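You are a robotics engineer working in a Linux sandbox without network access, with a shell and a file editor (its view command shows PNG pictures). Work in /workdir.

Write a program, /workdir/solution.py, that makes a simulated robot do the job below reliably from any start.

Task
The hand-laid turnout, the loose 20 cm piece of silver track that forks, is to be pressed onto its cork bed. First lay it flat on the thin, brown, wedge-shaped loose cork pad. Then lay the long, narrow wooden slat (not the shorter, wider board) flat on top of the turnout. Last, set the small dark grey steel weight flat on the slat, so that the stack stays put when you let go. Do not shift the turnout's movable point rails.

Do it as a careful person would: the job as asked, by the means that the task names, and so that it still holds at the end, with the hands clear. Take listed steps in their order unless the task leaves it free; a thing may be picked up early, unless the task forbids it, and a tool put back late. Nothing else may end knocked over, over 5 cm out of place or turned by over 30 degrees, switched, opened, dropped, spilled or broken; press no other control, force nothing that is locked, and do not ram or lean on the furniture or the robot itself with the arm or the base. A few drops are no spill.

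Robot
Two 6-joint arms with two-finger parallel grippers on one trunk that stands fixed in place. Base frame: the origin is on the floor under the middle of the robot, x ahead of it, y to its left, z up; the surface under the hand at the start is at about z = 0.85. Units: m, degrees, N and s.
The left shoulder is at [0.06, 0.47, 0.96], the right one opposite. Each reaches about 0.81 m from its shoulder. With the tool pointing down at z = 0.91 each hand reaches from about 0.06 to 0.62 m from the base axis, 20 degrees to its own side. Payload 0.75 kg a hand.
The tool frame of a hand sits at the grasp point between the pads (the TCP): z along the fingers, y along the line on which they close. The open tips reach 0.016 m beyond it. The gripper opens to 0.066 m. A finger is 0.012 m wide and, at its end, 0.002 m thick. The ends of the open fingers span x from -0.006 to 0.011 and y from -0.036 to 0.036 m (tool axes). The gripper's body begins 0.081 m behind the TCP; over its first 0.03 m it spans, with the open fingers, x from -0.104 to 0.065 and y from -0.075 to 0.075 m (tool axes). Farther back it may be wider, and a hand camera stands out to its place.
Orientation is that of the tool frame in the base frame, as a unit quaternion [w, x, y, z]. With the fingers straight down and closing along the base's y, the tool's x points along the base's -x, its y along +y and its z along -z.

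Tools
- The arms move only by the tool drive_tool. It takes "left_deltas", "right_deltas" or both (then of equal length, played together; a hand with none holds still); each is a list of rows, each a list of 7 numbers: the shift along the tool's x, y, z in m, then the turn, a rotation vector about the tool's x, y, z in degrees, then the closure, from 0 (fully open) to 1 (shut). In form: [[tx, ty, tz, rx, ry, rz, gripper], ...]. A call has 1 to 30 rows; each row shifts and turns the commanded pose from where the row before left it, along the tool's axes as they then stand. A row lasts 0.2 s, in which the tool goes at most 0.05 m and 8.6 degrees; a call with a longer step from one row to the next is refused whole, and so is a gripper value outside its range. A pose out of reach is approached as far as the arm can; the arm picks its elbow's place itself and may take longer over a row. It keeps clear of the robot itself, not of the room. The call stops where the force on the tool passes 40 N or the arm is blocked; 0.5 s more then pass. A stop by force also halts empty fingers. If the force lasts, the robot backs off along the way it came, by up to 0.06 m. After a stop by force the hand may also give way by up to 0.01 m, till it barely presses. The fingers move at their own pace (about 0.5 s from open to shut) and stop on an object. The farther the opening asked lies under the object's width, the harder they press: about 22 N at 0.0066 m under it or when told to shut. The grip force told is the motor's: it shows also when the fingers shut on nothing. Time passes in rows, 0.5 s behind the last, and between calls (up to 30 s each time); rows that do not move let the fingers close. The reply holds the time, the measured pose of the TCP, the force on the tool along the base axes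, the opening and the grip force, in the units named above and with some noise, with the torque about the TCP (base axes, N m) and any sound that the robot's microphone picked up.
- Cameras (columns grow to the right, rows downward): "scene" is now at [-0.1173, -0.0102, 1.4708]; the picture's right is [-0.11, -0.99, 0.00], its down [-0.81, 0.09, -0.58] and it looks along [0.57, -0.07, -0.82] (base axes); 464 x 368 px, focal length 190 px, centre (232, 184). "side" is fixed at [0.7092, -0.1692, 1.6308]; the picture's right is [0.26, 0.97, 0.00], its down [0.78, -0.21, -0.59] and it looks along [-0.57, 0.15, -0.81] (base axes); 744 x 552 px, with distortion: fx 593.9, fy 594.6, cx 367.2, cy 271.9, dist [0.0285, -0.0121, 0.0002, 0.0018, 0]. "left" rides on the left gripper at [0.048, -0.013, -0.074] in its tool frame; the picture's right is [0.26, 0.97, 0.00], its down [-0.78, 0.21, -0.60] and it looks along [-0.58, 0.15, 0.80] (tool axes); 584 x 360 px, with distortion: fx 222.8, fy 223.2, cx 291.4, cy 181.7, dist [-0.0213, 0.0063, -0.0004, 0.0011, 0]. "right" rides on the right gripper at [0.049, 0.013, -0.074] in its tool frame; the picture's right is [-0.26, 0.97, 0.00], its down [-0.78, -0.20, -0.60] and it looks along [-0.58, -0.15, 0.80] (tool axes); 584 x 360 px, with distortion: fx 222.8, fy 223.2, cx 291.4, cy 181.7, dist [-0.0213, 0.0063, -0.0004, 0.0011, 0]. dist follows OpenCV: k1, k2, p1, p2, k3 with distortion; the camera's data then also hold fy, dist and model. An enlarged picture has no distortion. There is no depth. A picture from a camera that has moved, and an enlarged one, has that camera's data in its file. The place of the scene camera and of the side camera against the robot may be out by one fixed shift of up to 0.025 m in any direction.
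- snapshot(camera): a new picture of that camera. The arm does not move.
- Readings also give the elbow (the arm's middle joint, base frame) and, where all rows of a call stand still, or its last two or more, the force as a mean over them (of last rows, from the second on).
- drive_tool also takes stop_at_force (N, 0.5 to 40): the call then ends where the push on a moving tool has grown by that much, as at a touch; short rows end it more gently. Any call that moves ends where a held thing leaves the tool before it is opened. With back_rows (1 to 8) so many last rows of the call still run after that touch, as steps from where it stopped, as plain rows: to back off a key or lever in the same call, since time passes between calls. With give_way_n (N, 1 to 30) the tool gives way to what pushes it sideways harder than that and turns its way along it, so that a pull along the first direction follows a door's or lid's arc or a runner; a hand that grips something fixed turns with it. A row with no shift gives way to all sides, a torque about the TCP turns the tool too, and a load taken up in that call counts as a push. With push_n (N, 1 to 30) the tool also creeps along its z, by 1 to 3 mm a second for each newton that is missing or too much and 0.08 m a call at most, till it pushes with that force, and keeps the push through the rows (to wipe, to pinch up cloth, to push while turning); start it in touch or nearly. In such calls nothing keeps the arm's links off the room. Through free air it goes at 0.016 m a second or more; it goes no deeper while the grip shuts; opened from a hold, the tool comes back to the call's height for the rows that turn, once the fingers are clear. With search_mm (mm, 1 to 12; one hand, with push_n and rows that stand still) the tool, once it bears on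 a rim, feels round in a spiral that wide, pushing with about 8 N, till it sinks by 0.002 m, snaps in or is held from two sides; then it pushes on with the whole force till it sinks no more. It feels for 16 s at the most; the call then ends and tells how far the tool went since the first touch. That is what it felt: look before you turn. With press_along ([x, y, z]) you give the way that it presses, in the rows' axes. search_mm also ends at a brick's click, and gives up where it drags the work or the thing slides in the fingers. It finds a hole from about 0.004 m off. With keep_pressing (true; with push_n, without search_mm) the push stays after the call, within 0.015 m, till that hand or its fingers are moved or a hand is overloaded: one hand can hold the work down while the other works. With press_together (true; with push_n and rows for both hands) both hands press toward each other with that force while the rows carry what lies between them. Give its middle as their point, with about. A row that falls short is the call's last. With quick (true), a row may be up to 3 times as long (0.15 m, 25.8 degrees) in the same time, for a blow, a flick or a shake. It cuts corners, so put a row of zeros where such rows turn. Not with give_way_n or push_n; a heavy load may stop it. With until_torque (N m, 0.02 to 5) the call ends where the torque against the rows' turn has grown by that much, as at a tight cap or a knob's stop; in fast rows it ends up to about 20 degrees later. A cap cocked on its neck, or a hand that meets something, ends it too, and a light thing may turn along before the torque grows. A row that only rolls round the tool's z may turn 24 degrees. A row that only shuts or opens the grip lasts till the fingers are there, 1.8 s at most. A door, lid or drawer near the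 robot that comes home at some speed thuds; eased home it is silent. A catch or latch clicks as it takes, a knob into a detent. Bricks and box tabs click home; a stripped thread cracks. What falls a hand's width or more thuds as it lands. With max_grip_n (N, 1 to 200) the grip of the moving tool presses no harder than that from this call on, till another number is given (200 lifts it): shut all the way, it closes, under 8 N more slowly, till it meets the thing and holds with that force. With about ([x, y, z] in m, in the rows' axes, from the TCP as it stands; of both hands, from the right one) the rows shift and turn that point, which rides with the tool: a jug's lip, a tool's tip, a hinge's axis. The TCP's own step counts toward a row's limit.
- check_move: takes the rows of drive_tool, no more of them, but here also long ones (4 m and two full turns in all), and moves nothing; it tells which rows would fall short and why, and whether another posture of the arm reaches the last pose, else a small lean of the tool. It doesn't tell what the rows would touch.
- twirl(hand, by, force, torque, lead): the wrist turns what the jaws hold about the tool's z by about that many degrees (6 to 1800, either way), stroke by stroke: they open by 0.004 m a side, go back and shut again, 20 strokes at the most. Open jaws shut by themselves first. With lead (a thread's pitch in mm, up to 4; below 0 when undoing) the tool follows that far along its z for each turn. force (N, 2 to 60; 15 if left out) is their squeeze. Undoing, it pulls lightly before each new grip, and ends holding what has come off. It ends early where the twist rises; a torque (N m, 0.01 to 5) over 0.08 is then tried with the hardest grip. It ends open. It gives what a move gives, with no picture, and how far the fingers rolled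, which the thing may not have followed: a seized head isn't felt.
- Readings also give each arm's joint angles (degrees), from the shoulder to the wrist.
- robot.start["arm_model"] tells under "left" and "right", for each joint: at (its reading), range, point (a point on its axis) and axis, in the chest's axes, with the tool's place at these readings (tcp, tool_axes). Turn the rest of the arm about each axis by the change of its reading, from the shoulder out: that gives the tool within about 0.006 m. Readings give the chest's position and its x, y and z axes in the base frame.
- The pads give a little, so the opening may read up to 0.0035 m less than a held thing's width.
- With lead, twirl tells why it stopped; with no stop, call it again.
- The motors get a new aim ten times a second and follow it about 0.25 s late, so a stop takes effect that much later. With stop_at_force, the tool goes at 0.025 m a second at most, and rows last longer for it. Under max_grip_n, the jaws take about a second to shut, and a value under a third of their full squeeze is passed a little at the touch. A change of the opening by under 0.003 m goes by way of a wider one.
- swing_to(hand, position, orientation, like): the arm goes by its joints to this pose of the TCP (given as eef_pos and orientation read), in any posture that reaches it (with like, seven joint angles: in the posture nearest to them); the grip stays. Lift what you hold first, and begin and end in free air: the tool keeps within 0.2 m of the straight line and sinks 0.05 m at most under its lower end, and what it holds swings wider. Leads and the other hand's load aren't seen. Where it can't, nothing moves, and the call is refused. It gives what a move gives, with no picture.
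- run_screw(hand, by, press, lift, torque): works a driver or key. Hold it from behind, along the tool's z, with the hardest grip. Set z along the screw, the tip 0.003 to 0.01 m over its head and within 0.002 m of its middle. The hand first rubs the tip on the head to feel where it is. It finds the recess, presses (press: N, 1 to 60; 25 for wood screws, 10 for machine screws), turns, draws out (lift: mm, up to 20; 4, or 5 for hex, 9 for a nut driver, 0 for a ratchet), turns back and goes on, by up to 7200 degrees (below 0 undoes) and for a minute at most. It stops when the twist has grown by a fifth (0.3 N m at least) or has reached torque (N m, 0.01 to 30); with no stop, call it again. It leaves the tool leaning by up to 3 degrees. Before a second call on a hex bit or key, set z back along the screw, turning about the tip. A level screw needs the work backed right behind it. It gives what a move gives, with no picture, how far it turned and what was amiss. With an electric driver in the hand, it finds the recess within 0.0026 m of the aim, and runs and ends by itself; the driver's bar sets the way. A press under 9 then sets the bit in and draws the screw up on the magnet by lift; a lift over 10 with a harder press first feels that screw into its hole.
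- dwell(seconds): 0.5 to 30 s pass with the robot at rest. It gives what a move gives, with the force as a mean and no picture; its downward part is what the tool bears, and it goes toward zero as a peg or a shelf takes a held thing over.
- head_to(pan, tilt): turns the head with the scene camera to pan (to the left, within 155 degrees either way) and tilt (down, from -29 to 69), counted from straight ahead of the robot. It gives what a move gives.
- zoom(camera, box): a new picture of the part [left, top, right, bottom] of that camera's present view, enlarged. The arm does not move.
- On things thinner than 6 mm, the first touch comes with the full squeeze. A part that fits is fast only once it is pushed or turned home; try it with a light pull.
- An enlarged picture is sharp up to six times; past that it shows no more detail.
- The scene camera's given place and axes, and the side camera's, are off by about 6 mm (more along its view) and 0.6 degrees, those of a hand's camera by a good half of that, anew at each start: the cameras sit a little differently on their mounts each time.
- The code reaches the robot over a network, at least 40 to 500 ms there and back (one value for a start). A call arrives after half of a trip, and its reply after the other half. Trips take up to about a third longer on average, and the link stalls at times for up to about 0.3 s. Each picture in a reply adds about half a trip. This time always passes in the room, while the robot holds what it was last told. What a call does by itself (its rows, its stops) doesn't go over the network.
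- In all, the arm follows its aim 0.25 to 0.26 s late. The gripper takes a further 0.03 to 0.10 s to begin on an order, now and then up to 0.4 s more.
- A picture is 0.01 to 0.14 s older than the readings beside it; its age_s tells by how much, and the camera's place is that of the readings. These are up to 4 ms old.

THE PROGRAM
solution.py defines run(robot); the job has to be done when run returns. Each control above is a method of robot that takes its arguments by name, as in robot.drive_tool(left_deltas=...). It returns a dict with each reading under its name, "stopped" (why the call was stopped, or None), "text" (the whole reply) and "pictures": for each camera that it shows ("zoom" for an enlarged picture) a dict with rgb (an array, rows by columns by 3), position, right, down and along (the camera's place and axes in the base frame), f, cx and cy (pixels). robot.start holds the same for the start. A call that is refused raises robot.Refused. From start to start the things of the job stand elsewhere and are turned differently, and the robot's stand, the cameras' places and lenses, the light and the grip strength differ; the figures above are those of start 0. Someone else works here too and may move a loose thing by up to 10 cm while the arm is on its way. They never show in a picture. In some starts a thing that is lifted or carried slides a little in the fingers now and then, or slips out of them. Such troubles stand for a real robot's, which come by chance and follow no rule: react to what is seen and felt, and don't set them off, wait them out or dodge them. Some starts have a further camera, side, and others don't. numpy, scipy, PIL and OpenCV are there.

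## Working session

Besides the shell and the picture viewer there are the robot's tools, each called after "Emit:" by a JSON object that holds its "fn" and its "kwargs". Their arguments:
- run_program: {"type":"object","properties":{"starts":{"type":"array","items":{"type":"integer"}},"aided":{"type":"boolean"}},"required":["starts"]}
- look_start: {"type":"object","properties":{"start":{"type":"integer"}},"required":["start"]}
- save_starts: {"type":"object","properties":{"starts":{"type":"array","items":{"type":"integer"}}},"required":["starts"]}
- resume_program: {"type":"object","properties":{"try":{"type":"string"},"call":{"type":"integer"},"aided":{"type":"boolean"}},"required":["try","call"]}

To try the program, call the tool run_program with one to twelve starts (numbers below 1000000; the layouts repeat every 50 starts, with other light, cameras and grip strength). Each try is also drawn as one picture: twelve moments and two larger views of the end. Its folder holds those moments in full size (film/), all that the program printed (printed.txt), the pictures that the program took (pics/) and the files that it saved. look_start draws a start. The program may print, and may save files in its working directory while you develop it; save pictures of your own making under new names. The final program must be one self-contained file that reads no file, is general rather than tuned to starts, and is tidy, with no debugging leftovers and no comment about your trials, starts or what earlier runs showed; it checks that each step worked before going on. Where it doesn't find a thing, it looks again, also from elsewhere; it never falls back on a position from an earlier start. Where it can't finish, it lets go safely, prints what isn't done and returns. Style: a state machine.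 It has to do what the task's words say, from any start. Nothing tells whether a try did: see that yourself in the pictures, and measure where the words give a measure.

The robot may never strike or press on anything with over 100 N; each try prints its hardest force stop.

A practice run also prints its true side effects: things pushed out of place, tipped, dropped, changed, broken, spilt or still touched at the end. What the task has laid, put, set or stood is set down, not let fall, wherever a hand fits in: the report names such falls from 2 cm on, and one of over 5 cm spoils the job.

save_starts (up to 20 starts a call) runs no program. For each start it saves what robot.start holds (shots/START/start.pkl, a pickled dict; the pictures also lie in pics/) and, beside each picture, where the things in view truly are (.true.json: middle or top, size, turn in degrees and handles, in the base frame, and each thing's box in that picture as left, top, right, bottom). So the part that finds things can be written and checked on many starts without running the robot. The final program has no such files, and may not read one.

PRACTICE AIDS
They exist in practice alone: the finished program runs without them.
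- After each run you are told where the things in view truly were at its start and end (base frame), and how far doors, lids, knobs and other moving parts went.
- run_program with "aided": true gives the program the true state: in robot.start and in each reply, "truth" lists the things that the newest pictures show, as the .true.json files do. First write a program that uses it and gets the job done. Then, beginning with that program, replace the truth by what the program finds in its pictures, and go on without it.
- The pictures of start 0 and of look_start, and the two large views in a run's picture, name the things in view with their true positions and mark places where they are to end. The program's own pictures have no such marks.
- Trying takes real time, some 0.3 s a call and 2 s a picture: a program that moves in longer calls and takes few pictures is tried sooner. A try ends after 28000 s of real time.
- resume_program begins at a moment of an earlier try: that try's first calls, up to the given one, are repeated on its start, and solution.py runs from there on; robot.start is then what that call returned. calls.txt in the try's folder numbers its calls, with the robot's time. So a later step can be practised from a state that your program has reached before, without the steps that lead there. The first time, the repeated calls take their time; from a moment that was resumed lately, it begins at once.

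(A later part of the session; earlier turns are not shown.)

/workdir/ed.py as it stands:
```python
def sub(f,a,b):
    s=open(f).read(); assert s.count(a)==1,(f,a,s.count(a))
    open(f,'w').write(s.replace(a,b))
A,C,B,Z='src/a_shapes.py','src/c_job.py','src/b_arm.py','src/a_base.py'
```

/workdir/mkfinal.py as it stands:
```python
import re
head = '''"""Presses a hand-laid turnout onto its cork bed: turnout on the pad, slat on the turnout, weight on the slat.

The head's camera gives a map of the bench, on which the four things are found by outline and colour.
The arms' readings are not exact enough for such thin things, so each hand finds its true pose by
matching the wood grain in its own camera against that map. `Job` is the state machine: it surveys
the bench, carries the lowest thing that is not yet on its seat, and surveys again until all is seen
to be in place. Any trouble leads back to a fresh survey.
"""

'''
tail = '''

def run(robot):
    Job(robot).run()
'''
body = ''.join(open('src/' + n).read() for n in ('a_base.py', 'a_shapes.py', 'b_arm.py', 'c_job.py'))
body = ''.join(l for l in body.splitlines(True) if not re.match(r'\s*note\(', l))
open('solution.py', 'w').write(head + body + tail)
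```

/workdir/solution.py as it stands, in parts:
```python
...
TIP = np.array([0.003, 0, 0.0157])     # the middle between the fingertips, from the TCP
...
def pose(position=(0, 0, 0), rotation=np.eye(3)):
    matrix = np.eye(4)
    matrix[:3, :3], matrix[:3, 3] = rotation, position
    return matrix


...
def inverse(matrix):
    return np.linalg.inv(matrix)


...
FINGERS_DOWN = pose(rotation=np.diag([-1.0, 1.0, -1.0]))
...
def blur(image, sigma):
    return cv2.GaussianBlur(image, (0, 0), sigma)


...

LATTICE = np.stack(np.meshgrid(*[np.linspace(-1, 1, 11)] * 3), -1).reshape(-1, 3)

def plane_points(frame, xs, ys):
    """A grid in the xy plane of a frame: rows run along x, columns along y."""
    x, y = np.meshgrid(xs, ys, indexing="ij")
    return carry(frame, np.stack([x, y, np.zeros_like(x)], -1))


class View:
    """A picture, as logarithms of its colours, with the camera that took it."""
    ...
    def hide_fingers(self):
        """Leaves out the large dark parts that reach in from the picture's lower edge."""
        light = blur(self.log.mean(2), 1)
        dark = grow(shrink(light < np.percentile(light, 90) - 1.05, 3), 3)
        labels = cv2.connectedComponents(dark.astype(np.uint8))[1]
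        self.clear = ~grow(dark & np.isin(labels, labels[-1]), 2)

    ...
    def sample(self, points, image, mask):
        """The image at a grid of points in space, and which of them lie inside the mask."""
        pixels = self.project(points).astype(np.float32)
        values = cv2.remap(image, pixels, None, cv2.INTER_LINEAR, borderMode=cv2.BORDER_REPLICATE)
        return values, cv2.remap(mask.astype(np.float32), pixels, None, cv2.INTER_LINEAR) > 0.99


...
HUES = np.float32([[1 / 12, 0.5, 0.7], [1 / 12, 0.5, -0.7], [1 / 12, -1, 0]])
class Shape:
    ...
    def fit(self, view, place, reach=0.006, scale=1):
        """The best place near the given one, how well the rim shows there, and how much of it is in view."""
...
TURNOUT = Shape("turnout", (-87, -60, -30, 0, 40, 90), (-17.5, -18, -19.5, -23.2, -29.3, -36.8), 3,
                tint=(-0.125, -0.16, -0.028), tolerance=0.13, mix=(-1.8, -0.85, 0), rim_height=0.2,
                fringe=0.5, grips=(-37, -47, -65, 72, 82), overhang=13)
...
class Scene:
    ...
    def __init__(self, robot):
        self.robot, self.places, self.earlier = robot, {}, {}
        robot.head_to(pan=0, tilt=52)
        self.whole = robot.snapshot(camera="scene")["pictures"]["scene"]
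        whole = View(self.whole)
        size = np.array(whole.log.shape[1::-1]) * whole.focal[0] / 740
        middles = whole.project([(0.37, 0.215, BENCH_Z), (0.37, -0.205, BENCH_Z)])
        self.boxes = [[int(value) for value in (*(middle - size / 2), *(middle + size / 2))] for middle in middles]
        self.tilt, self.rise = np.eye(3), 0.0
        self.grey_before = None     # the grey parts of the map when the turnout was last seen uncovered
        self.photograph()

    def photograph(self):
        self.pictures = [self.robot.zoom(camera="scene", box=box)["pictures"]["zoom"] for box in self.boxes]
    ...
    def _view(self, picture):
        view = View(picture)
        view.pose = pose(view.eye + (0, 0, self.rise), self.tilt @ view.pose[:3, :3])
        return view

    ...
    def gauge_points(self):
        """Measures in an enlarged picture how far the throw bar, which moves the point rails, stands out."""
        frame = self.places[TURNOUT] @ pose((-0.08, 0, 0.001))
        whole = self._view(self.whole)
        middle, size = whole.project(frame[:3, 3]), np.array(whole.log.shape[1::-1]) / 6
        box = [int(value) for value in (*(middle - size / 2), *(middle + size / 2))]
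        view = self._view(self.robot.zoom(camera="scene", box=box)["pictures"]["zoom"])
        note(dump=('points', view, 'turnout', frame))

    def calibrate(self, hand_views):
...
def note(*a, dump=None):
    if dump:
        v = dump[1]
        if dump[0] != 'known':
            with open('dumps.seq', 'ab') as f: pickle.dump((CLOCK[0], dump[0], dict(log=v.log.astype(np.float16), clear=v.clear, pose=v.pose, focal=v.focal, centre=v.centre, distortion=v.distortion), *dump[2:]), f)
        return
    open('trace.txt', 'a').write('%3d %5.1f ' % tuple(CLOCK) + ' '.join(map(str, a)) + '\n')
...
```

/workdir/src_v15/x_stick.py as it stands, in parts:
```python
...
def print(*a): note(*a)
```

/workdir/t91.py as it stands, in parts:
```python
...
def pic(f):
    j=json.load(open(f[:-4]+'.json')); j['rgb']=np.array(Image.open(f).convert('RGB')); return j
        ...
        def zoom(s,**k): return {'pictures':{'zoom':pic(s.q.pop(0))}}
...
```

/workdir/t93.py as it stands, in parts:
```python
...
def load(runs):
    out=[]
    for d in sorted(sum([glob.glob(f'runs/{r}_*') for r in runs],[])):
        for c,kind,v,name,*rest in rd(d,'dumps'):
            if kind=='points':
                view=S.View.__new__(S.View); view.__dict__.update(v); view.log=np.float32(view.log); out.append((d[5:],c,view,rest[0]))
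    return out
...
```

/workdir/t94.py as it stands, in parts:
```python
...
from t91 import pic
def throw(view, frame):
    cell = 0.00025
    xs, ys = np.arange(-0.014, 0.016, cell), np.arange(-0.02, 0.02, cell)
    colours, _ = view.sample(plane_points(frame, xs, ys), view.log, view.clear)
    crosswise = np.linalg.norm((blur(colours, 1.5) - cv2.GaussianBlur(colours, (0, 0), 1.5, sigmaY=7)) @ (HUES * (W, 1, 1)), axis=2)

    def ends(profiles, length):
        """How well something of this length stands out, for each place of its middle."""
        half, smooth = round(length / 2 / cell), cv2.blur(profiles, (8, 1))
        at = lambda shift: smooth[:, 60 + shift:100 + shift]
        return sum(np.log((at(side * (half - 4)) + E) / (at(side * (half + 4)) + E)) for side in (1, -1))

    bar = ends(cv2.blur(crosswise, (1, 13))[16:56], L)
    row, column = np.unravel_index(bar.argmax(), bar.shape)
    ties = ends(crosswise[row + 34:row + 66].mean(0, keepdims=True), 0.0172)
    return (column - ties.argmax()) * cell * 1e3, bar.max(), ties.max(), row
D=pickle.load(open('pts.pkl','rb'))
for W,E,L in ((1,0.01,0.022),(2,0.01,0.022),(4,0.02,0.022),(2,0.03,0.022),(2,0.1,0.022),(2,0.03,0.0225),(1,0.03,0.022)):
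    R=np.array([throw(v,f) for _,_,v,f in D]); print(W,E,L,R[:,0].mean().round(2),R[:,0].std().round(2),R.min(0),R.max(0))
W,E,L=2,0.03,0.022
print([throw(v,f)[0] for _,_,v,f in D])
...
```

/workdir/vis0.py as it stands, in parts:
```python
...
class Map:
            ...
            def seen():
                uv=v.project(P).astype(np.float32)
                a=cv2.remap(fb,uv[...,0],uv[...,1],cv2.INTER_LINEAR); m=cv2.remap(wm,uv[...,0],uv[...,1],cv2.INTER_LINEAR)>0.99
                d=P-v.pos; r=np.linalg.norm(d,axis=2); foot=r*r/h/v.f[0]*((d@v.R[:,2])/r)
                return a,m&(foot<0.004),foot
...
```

```bash
cd /workdir && sed -n 230,720p src/c_job.py
```

```text
        longest, possible = 0, twist < np.radians(155)
        for share in np.linspace(0, 1, 5):
            tip = tips[0] + share * (tips[1] - tips[0])
            ahead = np.exp(1j * (np.angle(self.arm.bearing(tip)) + twists[0] + share * swing))
            stretch = self.arm.stretch(tip - length * np.sin(pitch) * ahead, height)
            longest, possible = np.maximum(longest, stretch), possible & (stretch < Arm.FULL_STRETCH + share * gain)
        off_centre = (self.offset - self.shape.holds[0][0][0, 3]) / 0.01
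        if self.shape is TURNOUT:
            off_centre = np.clip(off_centre / 0.3, -6, 3.4)
        cost = ((np.maximum(longest - self.arm.easy_stretch, 0) / 0.013) ** 3 + (self.pitch / 8) ** 2
                + (twist / np.radians(130)) ** 2 + np.abs(swing) / 4 + off_centre ** 2)
        if self.drags:
            cost = (cost + (25 if self.pitch else 0) + np.abs(tips[1] - tips[0]) / 0.004
                    + np.abs(np.angle(goal[1] / start[1], deg=True)))
        return np.where(possible, cost, np.inf)

    def cost_to_seat(self, start, seat):
        if self.drags:
            return np.full(np.shape(start[0]), np.inf)
        return self.cost(start, flat(seat), gain=0.03)

    def _lanes(self, scene):
        """The areas that the closing fingertips sweep, left and right of the thing, and the ground's level in each."""
        lane = np.array([(x, self.width / 2 + y, 0) for x in (-0.005, 0.005) for y in (-0.001, 0.007)])
        lanes = [carry(scene.places[self.shape] @ self.frame, lane * (1, side, 1)) for side in (1, -1)]
        return lanes, [scene.ground(self.shape, lane) for lane in lanes]

    def taking_cost(self, scene, room, failed):
        """The cost of earlier failures and of what is under the fingers; a raised one could catch the point rails."""
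        lanes, levels = self._lanes(scene)
        rails = carry(scene.places[TURNOUT], POINT_RAILS)
        catches = any(level > BENCH_Z and overlap(lane, rails) for lane, level in zip(lanes, levels))
        cost = 1.5 * sum(map(failed.count, self.keys))
        if self.shape is SLAT and scene.slat_on_top():
            return cost + 8 * catches
        space = room(np.mean(lanes, 1) @ (1, 1j, 0)).min()
        return cost + (max(0, 0.012 - space) / 0.0036) ** 2 + (sum(levels) - 2 * BENCH_Z) / 0.00005 + 300 * catches

    def hovers(self, scene):
        """Whether the fingertips stop in the air: on the weight, on top of the stack and past the bench's edge."""
        over_bench = scene.bench.clear[scene.bench.covered_by(np.vstack(self._lanes(scene)[0]))].any()
        return self.shape is WEIGHT or self.shape is SLAT and scene.slat_on_top() or not over_bench

    def footing(self, scene):
        """The thing's place as the fingers have to meet it.

        A thin thing may lean on what lies beside it: the lower fingertip then goes down to the ground
        and the other one stays just above its own. On the tall weight both stay above the higher one,
        and on a slat that lies on top of the stack, above its underside.
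        """
        place, (left, right) = scene.places[self.shape], self._lanes(scene)[1]
        if self.shape is SLAT and scene.slat_on_top():
            return raised(place, scene.ground(SLAT, SLAT.footprint(place)) + 0.0012 - place[2, 3])
        if self.shape is WEIGHT:
            return raised(place, max(0, max(left, right) - 0.002 - place[2, 3]))
        step = left - right + 0.001 * np.sign(round(left - right, 4))
        roll = pose(rotation=turn((np.degrees(np.arctan2(step, self.width + 0.008)), 0, 0)))
        return raised(place, min(left, right) + abs(step) / 2 - place[2, 3]) @ self.frame @ roll @ inverse(self.frame)


def cramp(shape, room, positions, headings):
    """What it costs that flat places are cramped for a thing; infinite where it does not fit."""
    corners = shape.footprint(np.eye(4)) @ (1, 1j, 0)
    outline = np.linspace(corners, np.roll(corners, -1), 12, endpoint=False).ravel()
    frame, width = shape.holds[0]
    fingers = frame[0, 3] + np.array([1j, -1j]) * (width / 2 + 0.008)
    space = room(positions + headings * np.append(outline, fingers)[:, None]).min(0)
    return np.where(space > 0.008, (np.maximum(0.025 - space, 0) / 0.01) ** 2, np.inf)


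def free_spots(shape, room):
    """The flat places where a thing can be put down on the bench, and their costs."""
    xs, ys, yaws = np.meshgrid(np.arange(0.18, 0.5, 0.012), np.arange(-0.25, 0.25, 0.012), np.arange(0, 360, 15))
    positions, headings = (xs + 1j * ys).ravel(), np.exp(1j * np.radians(yaws.ravel()))
    costs = cramp(shape, room, positions, headings)
    usable = np.isfinite(costs)
    return (positions[usable], headings[usable]), costs[usable]


def distance_to_line(points, first, last):
    """How far points are from the straight line between two others, all complex."""
    share = np.clip(((points - first) / (last - first + 1e-9)).real, 0, 1)
    return np.abs(points - first - share * (last - first))


def hindrance(scene, shape, positions, headings):
    """What it costs that flat places lie on the way of a thing that comes first, or beside the weight.

    Beside the weight a thin thing has to be lifted high, and it may slip onto it.
    """
    cost = 0
    for other in scene.unseated():
        if STACK.index(other) < STACK.index(shape) and other in scene.places:
            distance = distance_to_line(positions, flat(scene.places[other])[0], flat(scene.places[PAD])[0])
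            cost = np.maximum(cost, (np.maximum(0.18 - distance, 0) / 0.025) ** 2)
    if shape is not WEIGHT and WEIGHT in scene.places:
        half = headings * shape.length / 2
        distance = distance_to_line(flat(scene.places[WEIGHT])[0], positions - half, positions + half)
        cost = cost + (np.maximum(0.085 - distance, 0) / 0.01) ** 2
    return cost


def cheapest_spot(spots, costs):
    position, heading = spots[0][costs.argmin()], spots[1][costs.argmin()]
    return level_pose(position.real, position.imag, BENCH_Z, np.angle(heading, deg=True))


def plan_transfer(scene, arms, shape, aside, failed):
    """Options (cost, grip, goal, purpose) for the next carry of a thing.

    The goal is the thing's seat if one hand can well bring it there and it is not to go aside,
    else a free spot from where it can be brought there.
    """
    place, room = scene.places[shape], scene.room(shape)
    grips = Grip.choices(arms, shape)
    seats = [scene.seat(shape if not aside else TURNOUT) @ level_pose(0, 0, 0, flip)
             for flip in range(0, 360, shape.period)]
    taking = {grip: grip.taking_cost(scene, room, failed) for grip in grips}
    options = [(taking[grip] + grip.cost_to_seat(flat(place), seat), grip, seat, "seat")
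               for grip in grips for seat in seats if not aside]
    spots, cramped = free_spots(shape, room)
    if len(cramped) and all(cost > 8 for cost, *_ in options):
        onward = np.min([grip.cost_to_seat(spots, seat) for grip in grips for seat in seats], 0)
        detour = 8 + cramped + hindrance(scene, shape, *spots) + (np.minimum(onward, 12) if aside else onward)
        detour[np.abs(spots[0] - flat(place)[0]) < 0.02] = np.inf
        for grip in grips:
            costs = taking[grip] + grip.cost(flat(place), spots) + detour
            options.append((costs.min(), grip, cheapest_spot(spots, costs), "spot"))
    return options


def plan_tipping(scene, arms, failed):
    """Options for a weight that lies on its side: it is taken by its ends and rolled past its tipping point."""
    room, ends = scene.room(WEIGHT), (level_pose(0, 0, 0, 90), WEIGHT.length)
    spots, cramped = free_spots(WEIGHT, room)
    options = []
    for arm, flip, pitch in product(arms, (0, 180), (24, -24)):
        grip, rolled = Grip(arm, WEIGHT, ends, flip, pitch), Grip(arm, WEIGHT, ends, flip, -pitch)
        costs = grip.cost(flat(scene.places[WEIGHT]), spots) + rolled.cost(spots, spots) + 5 * cramped
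        on_edge = raised(rolled.hand(cheapest_spot(spots, costs)) @ inverse(grip.hand(np.eye(4))), 0.0055)
        options.append((costs.min() + grip.taking_cost(scene, room, failed), grip, on_edge, "spot"))
    return options


def plan_sliding(scene, arms, failed):
    """Options for a slat that lies too close beside the stack for a finger: it is slid away by its top."""
    place, top = scene.places[SLAT], (level_pose(0, 0, SLAT.height, 90), 0.04)
    goal = place @ pose((0, -0.02 * np.sign(SLAT.offset(place, scene.places[PAD])[1]), 0))
    grips = [Grip(arm, SLAT, top, flip, pitch) for arm, flip, pitch in product(arms, (0, 180), range(-24, 25, 8))]
    return [(40 + grip.cost(flat(place), flat(goal)) + sum(map(failed.count, grip.keys)), grip, goal, "slide")
            for grip in grips]


def plan_raking(scene, arms, shape, failed):
    """Options for a thing that lies far out: a leaning hand sets its fingertips down behind it and draws it in."""
    place, room = scene.places[shape], scene.room(shape)
    position, heading = flat(place)
    if any(abs(arm.bearing(position)) < Arm.EASY_STRETCH for arm in arms):
        return []
    edges = [(hold[0, 3] + out * width / 2, out) for hold, width in shape.holds for out in (1j, -1j)]
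    edges += [(out * shape.length / 2, out) for out in (1, -1)]
    options = []
    for arm, (edge, out), pitch, stroke in product(arms, edges, (24, 32, 40), (0.014, 0.026, 0.04)):
        tip, goal = edge + (0.012 + shape.height) * out, place @ pose((-stroke * out.real, -stroke * out.imag, 0))
        bearing = arm.bearing(position + tip * heading) / heading
        gain = stroke * np.cos(np.angle(bearing / out))
        if gain > 0.01:
            behind = level_pose(tip.real, tip.imag, -shape.grip_height, np.angle(bearing, deg=True))
            grip = Grip(arm, shape, (behind, 0), 0, pitch)
            cost = grip.cost(flat(place), flat(goal)) + cramp(shape, room, *flat(goal))[0] - gain / 0.001
            options.append((cost + grip.taking_cost(scene, room, failed), grip, goal, "slide"))
    return [option for option in options if np.isfinite(option[0])]


def plan_way(scene, grip, held, end):
    """The cost of the best way to carry a load to a pose of the hand, and the pose at that way's bend.

    The load is to stay over the bench and, as it may sag or slip, not to pass over other things.
    """
    arm, shape, start = grip.arm, grip.shape, grip.arm.hand
    first, last, swing = flat(start)[0], flat(end)[0], arm.swing(start, end)
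    xs, ys, shares = np.meshgrid(*[np.linspace(-0.12, 0.12, 9)] * 2, np.linspace(0, 1, 5))
    bends, shares = (first + last) / 2 + (xs + 1j * ys).ravel(), shares.ravel()
    hands, turns = [np.vstack([np.linspace(begin, middle, 20), np.linspace(middle, finish, 20)])
                    for begin, middle, finish in ((first, bends, last), (0, shares * swing, swing))]

    def track(point):
        return hands + (point @ (1, 1j, 0) - first) * np.exp(1j * np.radians(turns))

    def length_near(along, distance):
        places = track(carry(start @ held, (along * shape.length, 0, 0)))
        nearness = np.clip(1 - (distance(places[1:]) - shape.width / 2) / 0.015, 0, 1)
        return (np.abs(np.diff(places, axis=0)) * nearness).sum(0)

    cost = np.abs(bends - first) + np.abs(last - bends) + 0.02 * np.abs(shares - 0.5)
    cost += 20 * length_near(0, scene.bench.distance_to(~scene.bench.clear))
    for room in (scene.room(shape), scene.room(shape, *STACK[:STACK.index(shape)])):
        cost += 2 * sum(length_near(along, room) for along in np.linspace(-0.47, 0.47, 6))
    wrist = carry(start, (0, 0, -HAND_LENGTH))
    stretch = arm.stretch(track(wrist), wrist[2])
    cost += 100 * np.maximum(stretch.max(0) - max(arm.easy_stretch + 0.02, stretch[[0, -1]].max()), 0)
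    twists = arm.twist(start) + turns - np.angle(arm.bearing(hands) / arm.bearing(first), deg=True)
    cost += np.maximum(np.abs(twists).max(0) - 160, 0)
    bend, share = bends[cost.argmin()], shares[cost.argmin()]
    note('   way %.2f direct %.2f' % (cost.min(), cost[len(cost) // 2]), np.round(1e3 * (bend - (first + last) / 2)), share)
    return cost.min(), pose((bend.real, bend.imag, start[2, 3]), turn((0, 0, share * swing)) @ start[:3, :3])


# ---------------------------------------------------------------- the job

class Job:
    """A state machine: each state is a method that returns the next one."""

    MAX_TROUBLES, MAX_CARRIES = 16, 28
    AWKWARD = 45                            # the cost of a carry with the arm nearly straight
    CLEARANCE = 0.024                       # under a load, which may sag or slide in the fingers
    HIGHEST_CARRY = BENCH_Z + 0.045
    SHORT_BY = {TURNOUT: 0.0012, SLAT: 0.003, WEIGHT: 0.003}
    LOOKOUTS = ((0.42, 0.22), (0.42, 0.05), (0.3, 0.05), (0.3, 0.22))

    def __init__(self, robot):
        self.robot = robot
        self.arms = [Arm(robot, side) for side in ("left", "right")]
        self.first_views = [(View(robot.start["pictures"][arm.side]), arm.joints) for arm in self.arms]
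        self.scene = None
        self.grip = self.goal = None        # of the carry under way
        self.purpose = None                 # of that carry: "seat", "spot", "slide" or "back"
        self.held = None                    # the thing's pose in the hand's frame
        self.failed = []                    # the keys of the grips that ended in trouble
        self.doubted = {}                   # places at which a hand's camera has missed a thing
        self.weight_tipped = False          # whether the fingers have felt the weight lying on its side
        self.slat_missed = False            # whether they have closed over the slat, which is thus not leaning
        self.pad_raked = False              # a second stroke would take the pad out of its place
        self.troubles = self.carries = 0

    def run(self):
        state = self.prepare
        while state:
            note(state.__name__)
            try:
                state = state()
            except (Trouble, self.robot.Refused, cv2.error, ValueError) as trouble:
                print(f"{state.__name__}: {trouble}")
                note('TROUBLE', trouble)
                self.troubles += 1
                if self.grip:       # a thing may slip from the best hold, so only a failed grasp counts against that
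                    self.failed += self.grip.keys if self.held is None else self.grip.keys[1:]
                state = self.recover if self.troubles < self.MAX_TROUBLES + 8 else self.report

    # ---- states

    def prepare(self):
        """Clears the head's view, maps the bench and ties the arms to that map."""
        for arm in self.arms:
            arm.park()
        self.scene = Scene(self.robot)
        self.scene.calibrate([view for view, _ in self.first_views])
        for arm, (view, joints) in zip(self.arms, self.first_views):
            if self.scene.bench.register(view, search=True):
                arm.learn(view, joints)
        return self.survey

    def survey(self):
        """Finds all things anew, with the hands clear."""
        self.scene.photograph()
        self.scene.locate(self.scene.bench)
        if self.troubles > self.MAX_TROUBLES or self.carries > self.MAX_CARRIES or not self.scene.unseated():
            return self.report
        return self.look_around if self.missing() else self.decide

    def look_around(self):
        """Seeks what the head's camera misses with the hands' cameras."""
        maps = [self.scene.bench]
        for arm in self.arms:
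            for x, y in self.LOOKOUTS:
                if self.missing():
                    arm.move(arm.within_reach(arm.upright(x, y, BENCH_Z + 0.16)), step=0.04)
                    maps.append(BenchMap([arm.look(self.scene.bench)]))
                    self.scene.locate(maps[-1])
            arm.park()
        for least in (0.6, 0.54, 0.48):     # a thing that leans on another shows its outline less well
            for view in maps:
                if self.missing():
                    self.scene.locate(view, least)
        if self.missing():
            raise Trouble("not found: " + ", ".join(self.missing()))
        return self.decide if self.scene.unseated() else self.report

    def decide(self):
        """Plans the next carry: the lowest thing that is not on its seat, or first what is in its way."""
        scene = self.scene
        if not scene.load_on(TURNOUT, scene.places[TURNOUT]):
            scene.gauge_points()
        shape, *later = scene.unseated()
        in_the_way = scene.load_on(shape, scene.places[shape]) + [
            other for other in later if other in scene.places
            and overlap(other.footprint(scene.places[other], 0.008), shape.footprint(scene.seat(shape)))]
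        shape = max(in_the_way, key=STACK.index, default=shape)
        # Fingers that take a thing off the stack may drag what is under it, so that has to be seen bare again.
        aside = bool(in_the_way) or bool(scene.under(shape, 0.005))
        if shape is WEIGHT and self.weight_tipped:
            options, self.weight_tipped = plan_tipping(scene, self.arms, self.failed), False
        else:
            options = plan_transfer(scene, self.arms, shape, aside, self.failed)
        if shape is SLAT and aside and not scene.under(SLAT, -0.008 if self.slat_missed else -0.003):
            options, self.slat_missed = options + plan_sliding(scene, self.arms, self.failed), False
        if not aside:
            options = self.draw_nearer(shape, options) or options
        cost, *plan = min(options, key=lambda option: option[0], default=(np.inf,))
        if np.isinf(cost):
            raise Trouble(f"no hand can bring the {shape.name} to its place")
        note('PLAN', shape.name, plan[0].arm.side, 'offset', round(plan[0].offset, 3), 'flip', plan[0].flip, 'pitch', plan[0].pitch, plan[2], plan[1][:3, 3], round(yaw_of(plan[1])), 'cost %.1f' % cost, 'endwise' * bool(plan[0].endwise))
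        self.grip, self.goal, self.purpose = plan
        self.carries += 1
        return self.approach

    def approach(self):
        """Brings the open fingers down over the thing, looking twice whether it is still there."""
        grip, arm, shape = self.grip, self.grip.arm, self.grip.shape
        arm.asked_opening = grip.width + 0.016
        arm.move(arm.within_reach(raised(grip.hand(self.scene.places[shape]), 0.085)), step=0.04)
        self.confirm(shape)
        hand = grip.hand(grip.footing(self.scene))
        clear = 0.024 if shape is WEIGHT else 0.009
        arm.move(raised(hand, clear + 0.025), raised(hand, clear + 0.005), step=0.012)
        self.confirm(shape)
        arm.settle(grip.hand(grip.footing(self.scene)), clear)
        return self.slide if self.purpose == "slide" else self.grasp

    def slide(self):
        """Draws the thing over the bench, with the fingertips pressed on its top or set down behind it."""
        grip, arm = self.grip, self.grip.arm
        hand = grip.hand(self.scene.places[grip.shape])
        arm.touch(hand, grip.width + 0.008)
        depth = arm.height_over(hand) - 0.004
        self.pad_raked |= grip.shape is PAD
        arm.move(raised(hand, depth), raised(grip.hand(self.goal), depth - 0.003), step=0.003, free=False)
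        note('   slid', gap(grip.hand(self.goal), arm.hand)[0] * 1e3)
        return self.let_go

    def grasp(self):
        """Takes the thing by its sides; the thin ones need the fingertips down on what they lie on."""
        grip, arm, shape = self.grip, self.grip.arm, self.grip.shape
        place = grip.footing(self.scene)
        hand = grip.hand(place)
        note('   footing', turn_vector((inverse(self.scene.places[shape]) @ place)[:3, :3]), np.array(grip._lanes(self.scene)[1]) * 1e3 - 850)
        if grip.hovers(self.scene):
            place = self.scene.places[shape]
            arm.lower(hand)
            arm.rest()
        else:
            arm.touch(hand, grip.width + 0.008)
        if not arm.pinch(grip.width):
            self.weight_tipped = shape is WEIGHT and not grip.endwise and arm.pinch(shape.height)
            self.slat_missed = shape is SLAT
            raise Trouble(f"the {shape.name} is not properly between the fingers")
        note('   grasped', gap(hand, arm.hand)[0] * 1e3, gap(hand, arm.hand)[1])
        along, _, up = carry(inverse(place), arm.hand[:3, 3]) - carry(inverse(place), hand[:3, 3])
        self.held = inverse(hand) @ place @ pose((-along, 0, -up))
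        arm.move(raised(arm.hand, 0.008), raised(arm.hand, self.CLEARANCE), step=0.008)
        self.check_load()
        return self.transport

    def transport(self):
        """Carries the thing over its goal. It stops beside a seat first, to see the support."""
        arm, shape = self.grip.arm, self.grip.shape
        if self.purpose == "seat":
            above = raised(self.goal @ inverse(self.held), 0.03)
            sides = [pose(self.goal[:3, :3] @ (0, side, 0) + above[:3, :3] @ (0.025, 0, 0) * (1, 1, 0)) @ above
                     for side in (0.05, -0.05)]
            self.travel(arm.within_reach(min(sides, key=lambda hand: 2 * abs(arm.bearing(flat(hand)[0]))
                                             + plan_way(self.scene, self.grip, self.held, arm.within_reach(hand))[0])))
            on_seat = inverse(self.scene.seat(shape)) @ self.goal
            self.confirm(below(shape), self.check_load())
            self.goal = self.scene.seat(shape) @ on_seat
        hand = self.hand_at_goal()
        self.travel(hand)
        arm.move(raised(hand, 0.013), step=0.01)
        self.check_load()
        arm.settle(hand, 0.008)
        return self.set_down

    def set_down(self):
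        """Lowers the thing onto its goal. On the stack it stops just short: rubbing would drag what lies there."""
        arm, shape = self.grip.arm, self.grip.shape
        arm.lower(raised(self.hand_at_goal(), self.SHORT_BY[shape] if self.goal[2, 3] > BENCH_Z else 0))
        landed = arm.hand @ self.held
        note('   landed', gap(self.goal, landed)[0] * 1e3, gap(self.goal, landed)[1])
        self.scene.places[shape] = level_pose(*landed[:2, 3], self.goal[2, 3], yaw_of(landed))
        if shape is WEIGHT and self.purpose == "seat":
            self.held = None
            arm.slacken()
        return self.let_go

    def let_go(self):
        """Opens the fingers a little, draws them straight up and clears the view."""
        arm, self.held = self.grip.arm, None
        arm.set_opening(self.grip.width + 0.012)
        if arm.hand[2, 3] < BENCH_Z + 0.08:
            arm.move(raised(arm.hand, 0.01), raised(arm.hand, 0.03),
                     arm.within_reach(raised(arm.hand, 0.09)), step=0.015)
        arm.park()
        self.grip = None
        return self.survey

    def recover(self):
        """Puts back what the hand still holds, or puts it down on the spot if that has failed too."""
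        if self.grip is None:
            for arm in self.arms:
                arm.park()
            return self.survey if self.scene else self.prepare
        if not self.holding() or self.troubles > self.MAX_TROUBLES + 4:
            return self.let_go
        if self.purpose != "back":
            self.goal, self.purpose = self.scene.places[self.grip.shape], "back"
            return self.transport
        here = self.grip.arm.hand @ self.held
        self.goal = level_pose(*here[:2, 3], BENCH_Z, yaw_of(here))
        return self.set_down

    def report(self):
        left = self.scene.unseated() if self.scene else STACK[1:]
        for shape in left:
            print(f"Not done: the {shape.name} is not seen lying on the {below(shape).name}.")
        if not left:
            print("Done: turnout on the cork pad, slat on the turnout, weight on the slat.")

    # ---- steps and checks that the states share

    def missing(self):
        """The names of the things that the next carry needs and that have not been found."""
        needed = STACK[:len(STACK) - len(self.scene.unseated()) + 1]
        return [shape.name for shape in needed if shape not in self.scene.places]

    def draw_nearer(self, shape, options):
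        """Options to rake in what is hard to reach. The pad, or a weight in the way, is moved only if it must be."""
        scene, cost = self.scene, min([option[0] for option in options], default=np.inf)
        if shape is TURNOUT:
            return plan_raking(scene, self.arms, PAD, self.failed) if np.isinf(cost) and not self.pad_raked else []
        rakes = plan_raking(scene, self.arms, shape, self.failed) if cost > self.AWKWARD else []
        if np.isinf(cost) and not rakes and scene.load_on(shape, scene.places[shape], margin=0.04):
            return plan_transfer(scene, self.arms, WEIGHT, True, self.failed)
        return rakes

    def holding(self):
        return self.held is not None and self.grip.arm.opening > self.grip.width - 0.004

    def hand_at_goal(self):
        return self.grip.arm.leaning(self.goal @ inverse(self.held))

    def travel(self, hand):
        """Carries the load over to the hand's pose, just high enough to clear what lies on the way."""
        arm, shape = self.grip.arm, self.grip.shape
        way = [arm.hand, plan_way(self.scene, self.grip, self.held, hand)[1], hand]
        level = self.scene.highest_under(shape, [step @ self.held for step in arm.route(*way[1:], step=0.015)])
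        for index, load in enumerate([step @ self.held for step in way]):
            lift = level + self.CLEARANCE - carry(load, shape.corners)[:, 2].min()
            way[index] = raised(way[index], min(lift, self.HIGHEST_CARRY - load[2, 3]))
        note('   travel', [round(1e3 * ((end @ self.held)[2, 3] - BENCH_Z)) for end in way])
        arm.move(*way, step=0.02)

    def confirm(self, shape, view=None):
        """Makes sure with the hand's camera that a thing still lies where it was, and corrects a small miss."""
        view = view or self.grip.arm.look(self.scene.bench)
        known = self.scene.places[shape]
        if shape.share_in_view(view, known) < 0.15:
            return
        place, score, _ = shape.fit(view, known)
        _, sideways, turned = shape.offset(known, place)
        note(dump=('confirm', view, shape.name, known))
        note('   confirm', shape.name, shape.offset(known, place) * (1e3, 1e3, 1), 'score %.2f' % score)
        if score < 0.55:
            vouched_for = shape in self.doubted and shape.near(self.doubted[shape], known, (0.002, 0.0015, 1.5))
            if not vouched_for or score < 0.25:
                self.doubted[shape] = known
                raise Trouble(f"the {shape.name} is not where it was")
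        elif abs(sideways) > 0.002 or abs(turned) > 2.5:
            self.scene.places[shape] = known @ level_pose(0, sideways, 0, turned)

    def check_load(self):
        """Makes sure that the thing is still in the fingers; returns the hand's picture without it."""
        arm, shape = self.grip.arm, self.grip.shape
        if not self.holding():
            raise Trouble(f"the {shape.name} has slipped out")
        view = arm.look(self.scene.bench, shape.body(self.held, 0.004))
        note(dump=('load', view, shape.name, arm.hand @ self.held, arm.hand))
        if shape is WEIGHT and not self.grip.endwise:
            self.held = inverse(arm.hand) @ shape.fit_in_fingers(view, arm.hand @ self.held)
        return view.without(shape.body(arm.hand @ self.held, 0.002))
```

```bash
cd /workdir && sed -n 150,201p src/a_shapes.py && cat src/dev.py && grep -n HUES src/*.py
```

```text
            in_view = share > (0.2 if guess is expected else 0.55)
            if score > top and in_view and self._off_colour(bench, place) < self.tolerance:
                best, top = place, score
        note('   find', self.name, None if best is None else (best[:3, 3] * 1e3, round(yaw_of(best), 1)), '%.2f' % top)
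        return best

    def apparent_size(self, bench):
        """How large the thing looks on a map, against its true size; None if it is not found."""
        place = self.find(bench)
        if place is not None:
            return max(np.arange(0.94, 1.062, 0.0025), key=lambda scale: self.fit(bench, place, 0.004, scale)[1])

    def offset(self, place, other):
        """How far another place is from this one: lengthwise, sideways (m) and turned (degrees)."""
        relative = inverse(place) @ other
        return np.array([relative[0, 3], relative[1, 3], wrap(yaw_of(relative), self.period)])

    def near(self, place, other, limits):
        return all(np.abs(self.offset(place, other)) < limits)

    def footprint(self, place, margin=0.0):
        """The corners of the convex area that the thing covers, with a margin around it."""
        half = np.abs(self.corners[:, 0]).max()
        corners = self.corners * (self.length / 2 / half, 1, 0)
        return carry(place, corners + margin * np.sign(corners))

    def body(self, place, margin):
        footprint = self.footprint(place, margin)
        return np.vstack([footprint, footprint + place[:3, 2] * self.height])


PAD = Shape("cork pad", (-59.5, 59.5), (27.5, 43.5), 3, tint=(-0.089, 0.124, 0.033), tolerance=0.045)
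TURNOUT = Shape("turnout", (-87, -60, -30, 0, 40, 90), (-17.5, -18, -19.5, -23.2, -29.3, -36.8), 3,
                tint=(-0.125, -0.16, -0.028), tolerance=0.13, mix=(-1.8, -0.85, 0), rim_height=0.2,
                fringe=0.5, grips=(-37, -47, -65, 72, 82), overhang=13)
SLAT = Shape("slat", (-84, 84), (32, 32), 4, tint=(-0.038, 0.088, 0), tolerance=0.035,
             grips=(0, -15, 15, -30, 30, -50, 50))
WEIGHT = Shape("weight", (-25, 25), (25, 25), 20, tint=(-0.075, -0.37, -0.078), tolerance=0.1, mix=(0, -1, 0),
               grip_height=4)
STACK = (PAD, TURNOUT, SLAT, WEIGHT)
POINT_RAILS = [(x, y, 0) for x in (-0.1, 0.005) for y in (-0.012, 0.012)]     # their area, in the turnout's frame


def below(shape):
    """The thing that this one is to lie on."""
    return STACK[STACK.index(shape) - 1]


def overlap(first, second):
    """Whether two footprints overlap."""
    hulls = [cv2.convexHull(np.float32(1000 * corners[:, :2])) for corners in (first, second)]
    return cv2.intersectConvexConvex(*hulls)[0] > 1


import pickle, time, traceback
np.set_printoptions(suppress=True, linewidth=200, precision=2)
CLOCK = [0, 0]
def note(*a, dump=None):
    if dump:
        v = dump[1]
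        if dump[0] != 'known':
            with open('dumps.seq', 'ab') as f: pickle.dump((CLOCK[0], dump[0], dict(log=v.log.astype(np.float16), clear=v.clear, pose=v.pose, focal=v.focal, centre=v.centre, distortion=v.distortion), *dump[2:]), f)
        return
    open('trace.txt', 'a').write('%3d %5.1f ' % tuple(CLOCK) + ' '.join(map(str, a)) + '\n')
class Recorder:
    def __init__(s, robot):
        s._r = robot; s.start = robot.start; s.Refused = robot.Refused; s.keep('start', {}, robot.start)
    def keep(s, *item):
        with open('log.seq', 'ab') as f: pickle.dump(item, f)
    def __getattr__(s, name):
        def call(**k):
            o = getattr(s._r, name)(**k); s.keep(name, k, o); CLOCK[:] = CLOCK[0] + 1, o.get('t', CLOCK[1]); return o
        return call
def run(robot):
    try:
        Job(Recorder(robot)).run()
    except Exception:
        traceback.print_exc(); note(traceback.format_exc())
src/a_shapes.py:6:HUES = np.float32([[1 / 12, 0.5, 0.7], [1 / 12, 0.5, -0.7], [1 / 12, -1, 0]])
src/a_shapes.py:13:    colour against the bench top's, in HUES; its mix of the HUES is higher on it than around it.
src/a_shapes.py:45:            own = view.colour @ HUES + self.tint
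src/a_shapes.py:56:        colours, seen = view.sample(plane_points(frame, xs, ys), blur(view.log @ HUES, max(0.3, 0.4 * pixels)),
src/a_shapes.py:139:        return np.linalg.norm((np.median(colours[seen], 0) - bench.colour) @ HUES - self.tint)
src/c_job.py:139:        return (blur(self.bench.log, 1.5) - self.bench.colour) @ HUES[:, 1]
```

```bash
cd /workdir && cat > e1.py <<'EOF'
from ed import *
sub(A,'''def overlap(first, second):''','''def throw(view, frame):
    """How far the turnout's throw bar, which lies just before this frame, stands sideways against the ties."""
    cell = 0.00025
    xs, ys = np.arange(-0.014, 0.016, cell), np.arange(-0.02, 0.02, cell)
    colours, _ = view.sample(plane_points(frame, xs, ys), view.log @ HUES, view.clear)
    crosswise = np.linalg.norm(blur(colours, 1.5) - cv2.GaussianBlur(colours, (0, 0), 1.5, sigmaY=7), axis=2)

    def evidence(rows, length):
        """How well a crosspiece of this length stands out in each row, for each place of its middle."""
        half, light = round(length / 2 / cell), np.log(cv2.blur(rows, (8, 1)) + 0.03)
        middles = len(ys) // 2 + np.arange(-20, 20)
        return sum(light[:, middles + end * (half - 4)] - light[:, middles + end * (half + 4)] for end in (1, -1))

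    bar = evidence(cv2.blur(crosswise, (1, 13))[16:56], 0.022)
    row, column = np.unravel_index(bar.argmax(), bar.shape)
    ties = evidence(crosswise[row + 34:row + 66].mean(0, keepdims=True), 0.0172)
    return (column - ties.argmax()) * cell


def overlap(first, second):''')
sub(C,'''        box = [int(value) for value in (*(middle - size / 2), *(middle + size / 2))]
        view = self._view(self.robot.zoom(camera="scene", box=box)["pictures"]["zoom"])
        note(dump=('points', view, 'turnout', frame))
''','''        picture = self.robot.zoom(camera="scene", box=box_around(np.clip(middle, size, 5 * size), size))
        self.throws.append(throw(self._view(picture["pictures"]["zoom"]), frame))
        note('   throws', np.array(self.throws) * 1e3)

    def points_shifted(self):
        """Whether the throw bar has gone most of its 2 mm of travel since it was first seen."""
        return bool(self.throws) and 0.0014 < abs(self.throws[-1] - self.throws[0]) < 0.003
''')
sub(C,'''        self.boxes = [[int(value) for value in (*(middle - size / 2), *(middle + size / 2))] for middle in middles]
''','''        self.boxes = [box_around(middle, size) for middle in middles]
''')
sub(C,'''        self.photograph()

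    def photograph''','''        self.throws = []            # the readings of the throw bar
        self.photograph()

    def photograph''')
sub(Z,'''LATTICE = np''','''def box_around(middle, size):
    return [int(value) for value in (*(middle - size / 2), *(middle + size / 2))]


LATTICE = np''')
sub(C,'''        if not left:
            print("Done:''','''        if self.scene and self.scene.points_shifted():
            print("Not done as asked: the point rails have been shifted.")
        elif not left:
            print("Done:''')
EOF
python3 e1.py && python3 mkfinal.py && cat > t95.py <<'EOF'
import pickle,numpy as np
from solution import *
from t91 import pic
D=pickle.load(open('pts.pkl','rb'))
R=np.array([throw(v,f) for _,_,v,f in D])*1e3; print(R, R.mean(), R.std())
for d,ns in (('067_start1316',('062_left','093_right','115_right','135_right')),):
  for n in ns:
    v=View(pic(f'runs/{d}/pics/{n}.png')); v.hide_fingers()
    best=None
    for dz in np.arange(-0.03,0.031,0.006):
        s=1 if 'left' in n else -1
        R=np.array([[0.26*s,0.97,0],[-0.78,0.2*s,-0.6],[-0.58,0.15*s,0.8]]).T
        tool=v.pose@inverse(pose((0.048,-0.013*s,-0.074),Rotation.from_matrix(R).as_matrix()))
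        g=tool@pose(TIP)@FINGERS_DOWN@pose((0.037,0,-0.014+dz/3))
        p,sc,_=TURNOUT.fit(v,g,0.008)
        if best is None or sc>best[0]: best=sc,p
    print(d,n,round(best[0],2),np.round(1e3*throw(v,best[1]@pose((-0.08,0,0.001))),2))
EOF
python3 t95.py; grep -c "note(" solution.py; awk 'length>120' solution.py; python3 -m pyflakes solution.py
```

```text
[1.25 0.75 1.25 1.25 1.   1.   1.25 1.   1.25 1.25 1.25 1.25 1.25 0.5
 0.25 1.   1.25 1.25 0.5  0.5  1.   1.   1.   1.   1.25 1.25 1.25 1.
 1.   0.75 0.75 1.25 1.5  1.25 1.25 1.25 1.25 1.25 1.5 ] 1.0769230769230769 0.278237620695009
067_start1316 062_left 0.86 1.25
067_start1316 093_right 0.88 1.25
067_start1316 115_right 0.86 3.0
067_start1316 135_right 0.86 3.0
0
python3.13: No module named pyflakes
```

```bash
cd /workdir && cp solution.py final_v16.py && rm -rf src_v16 && cp -r src src_v16 && ls runs | tail -30 && ls *.py | tr '\n' ' '
```

```text
067_start1301
067_start1302
067_start1303
067_start1304
067_start1306
067_start1307
067_start1308
067_start1310
067_start1312
067_start1313
067_start1315
067_start1316
068_start1316
069_start1316
070_start1316
071_start1304
071_start1308
071_start1315
072_start1317
072_start1319
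073_start1316
073_start1320
073_start1321
073_start1323
073_start1324
073_start1326
073_start1327
073_start1328
073_start1329
073_start1330
base0.py dv.py e1.py e2.py e3.py e4.py e5.py e6.py ed.py final_v12.py final_v13.py final_v14.py final_v15.py final_v16.py jl.py kin0.py lab.py mkfinal.py pic.py rd.py sm.py solution.py survey.py t1.py t10.py t11.py t12.py t13.py t14.py t15.py t16.py t17.py t18.py t19.py t2.py t20.py t21.py t22.py t23.py t24.py t25.py t26.py t27.py t28.py t29.py t3.py t30.py t31.py t32.py t33.py t34.py t35.py t36.py t37.py t38.py t39.py t4.py t40.py t41.py t42.py t43.py t44.py t45.py t46.py t47.py t48.py t49.py t5.py t50.py t51.py t52.py t53.py t54.py t55.py t56.py t57.py t58.py t58b.py t59.py t6.py t60.py t61.py t62.py t63.py t64.py t65.py t66.py t67.py t68.py t69.py t7.py t70.py t71.py t72.py t73.py t74.py t75.py t76.py t77.py t78.py t79.py t8.py t80.py t81.py t82.py t83.py t84.py t85.py t86.py t87.py t88.py t89.py t9.py t90.py t91.py t92.py t93.py t94.py t95.py tr.py vis0.py 
```

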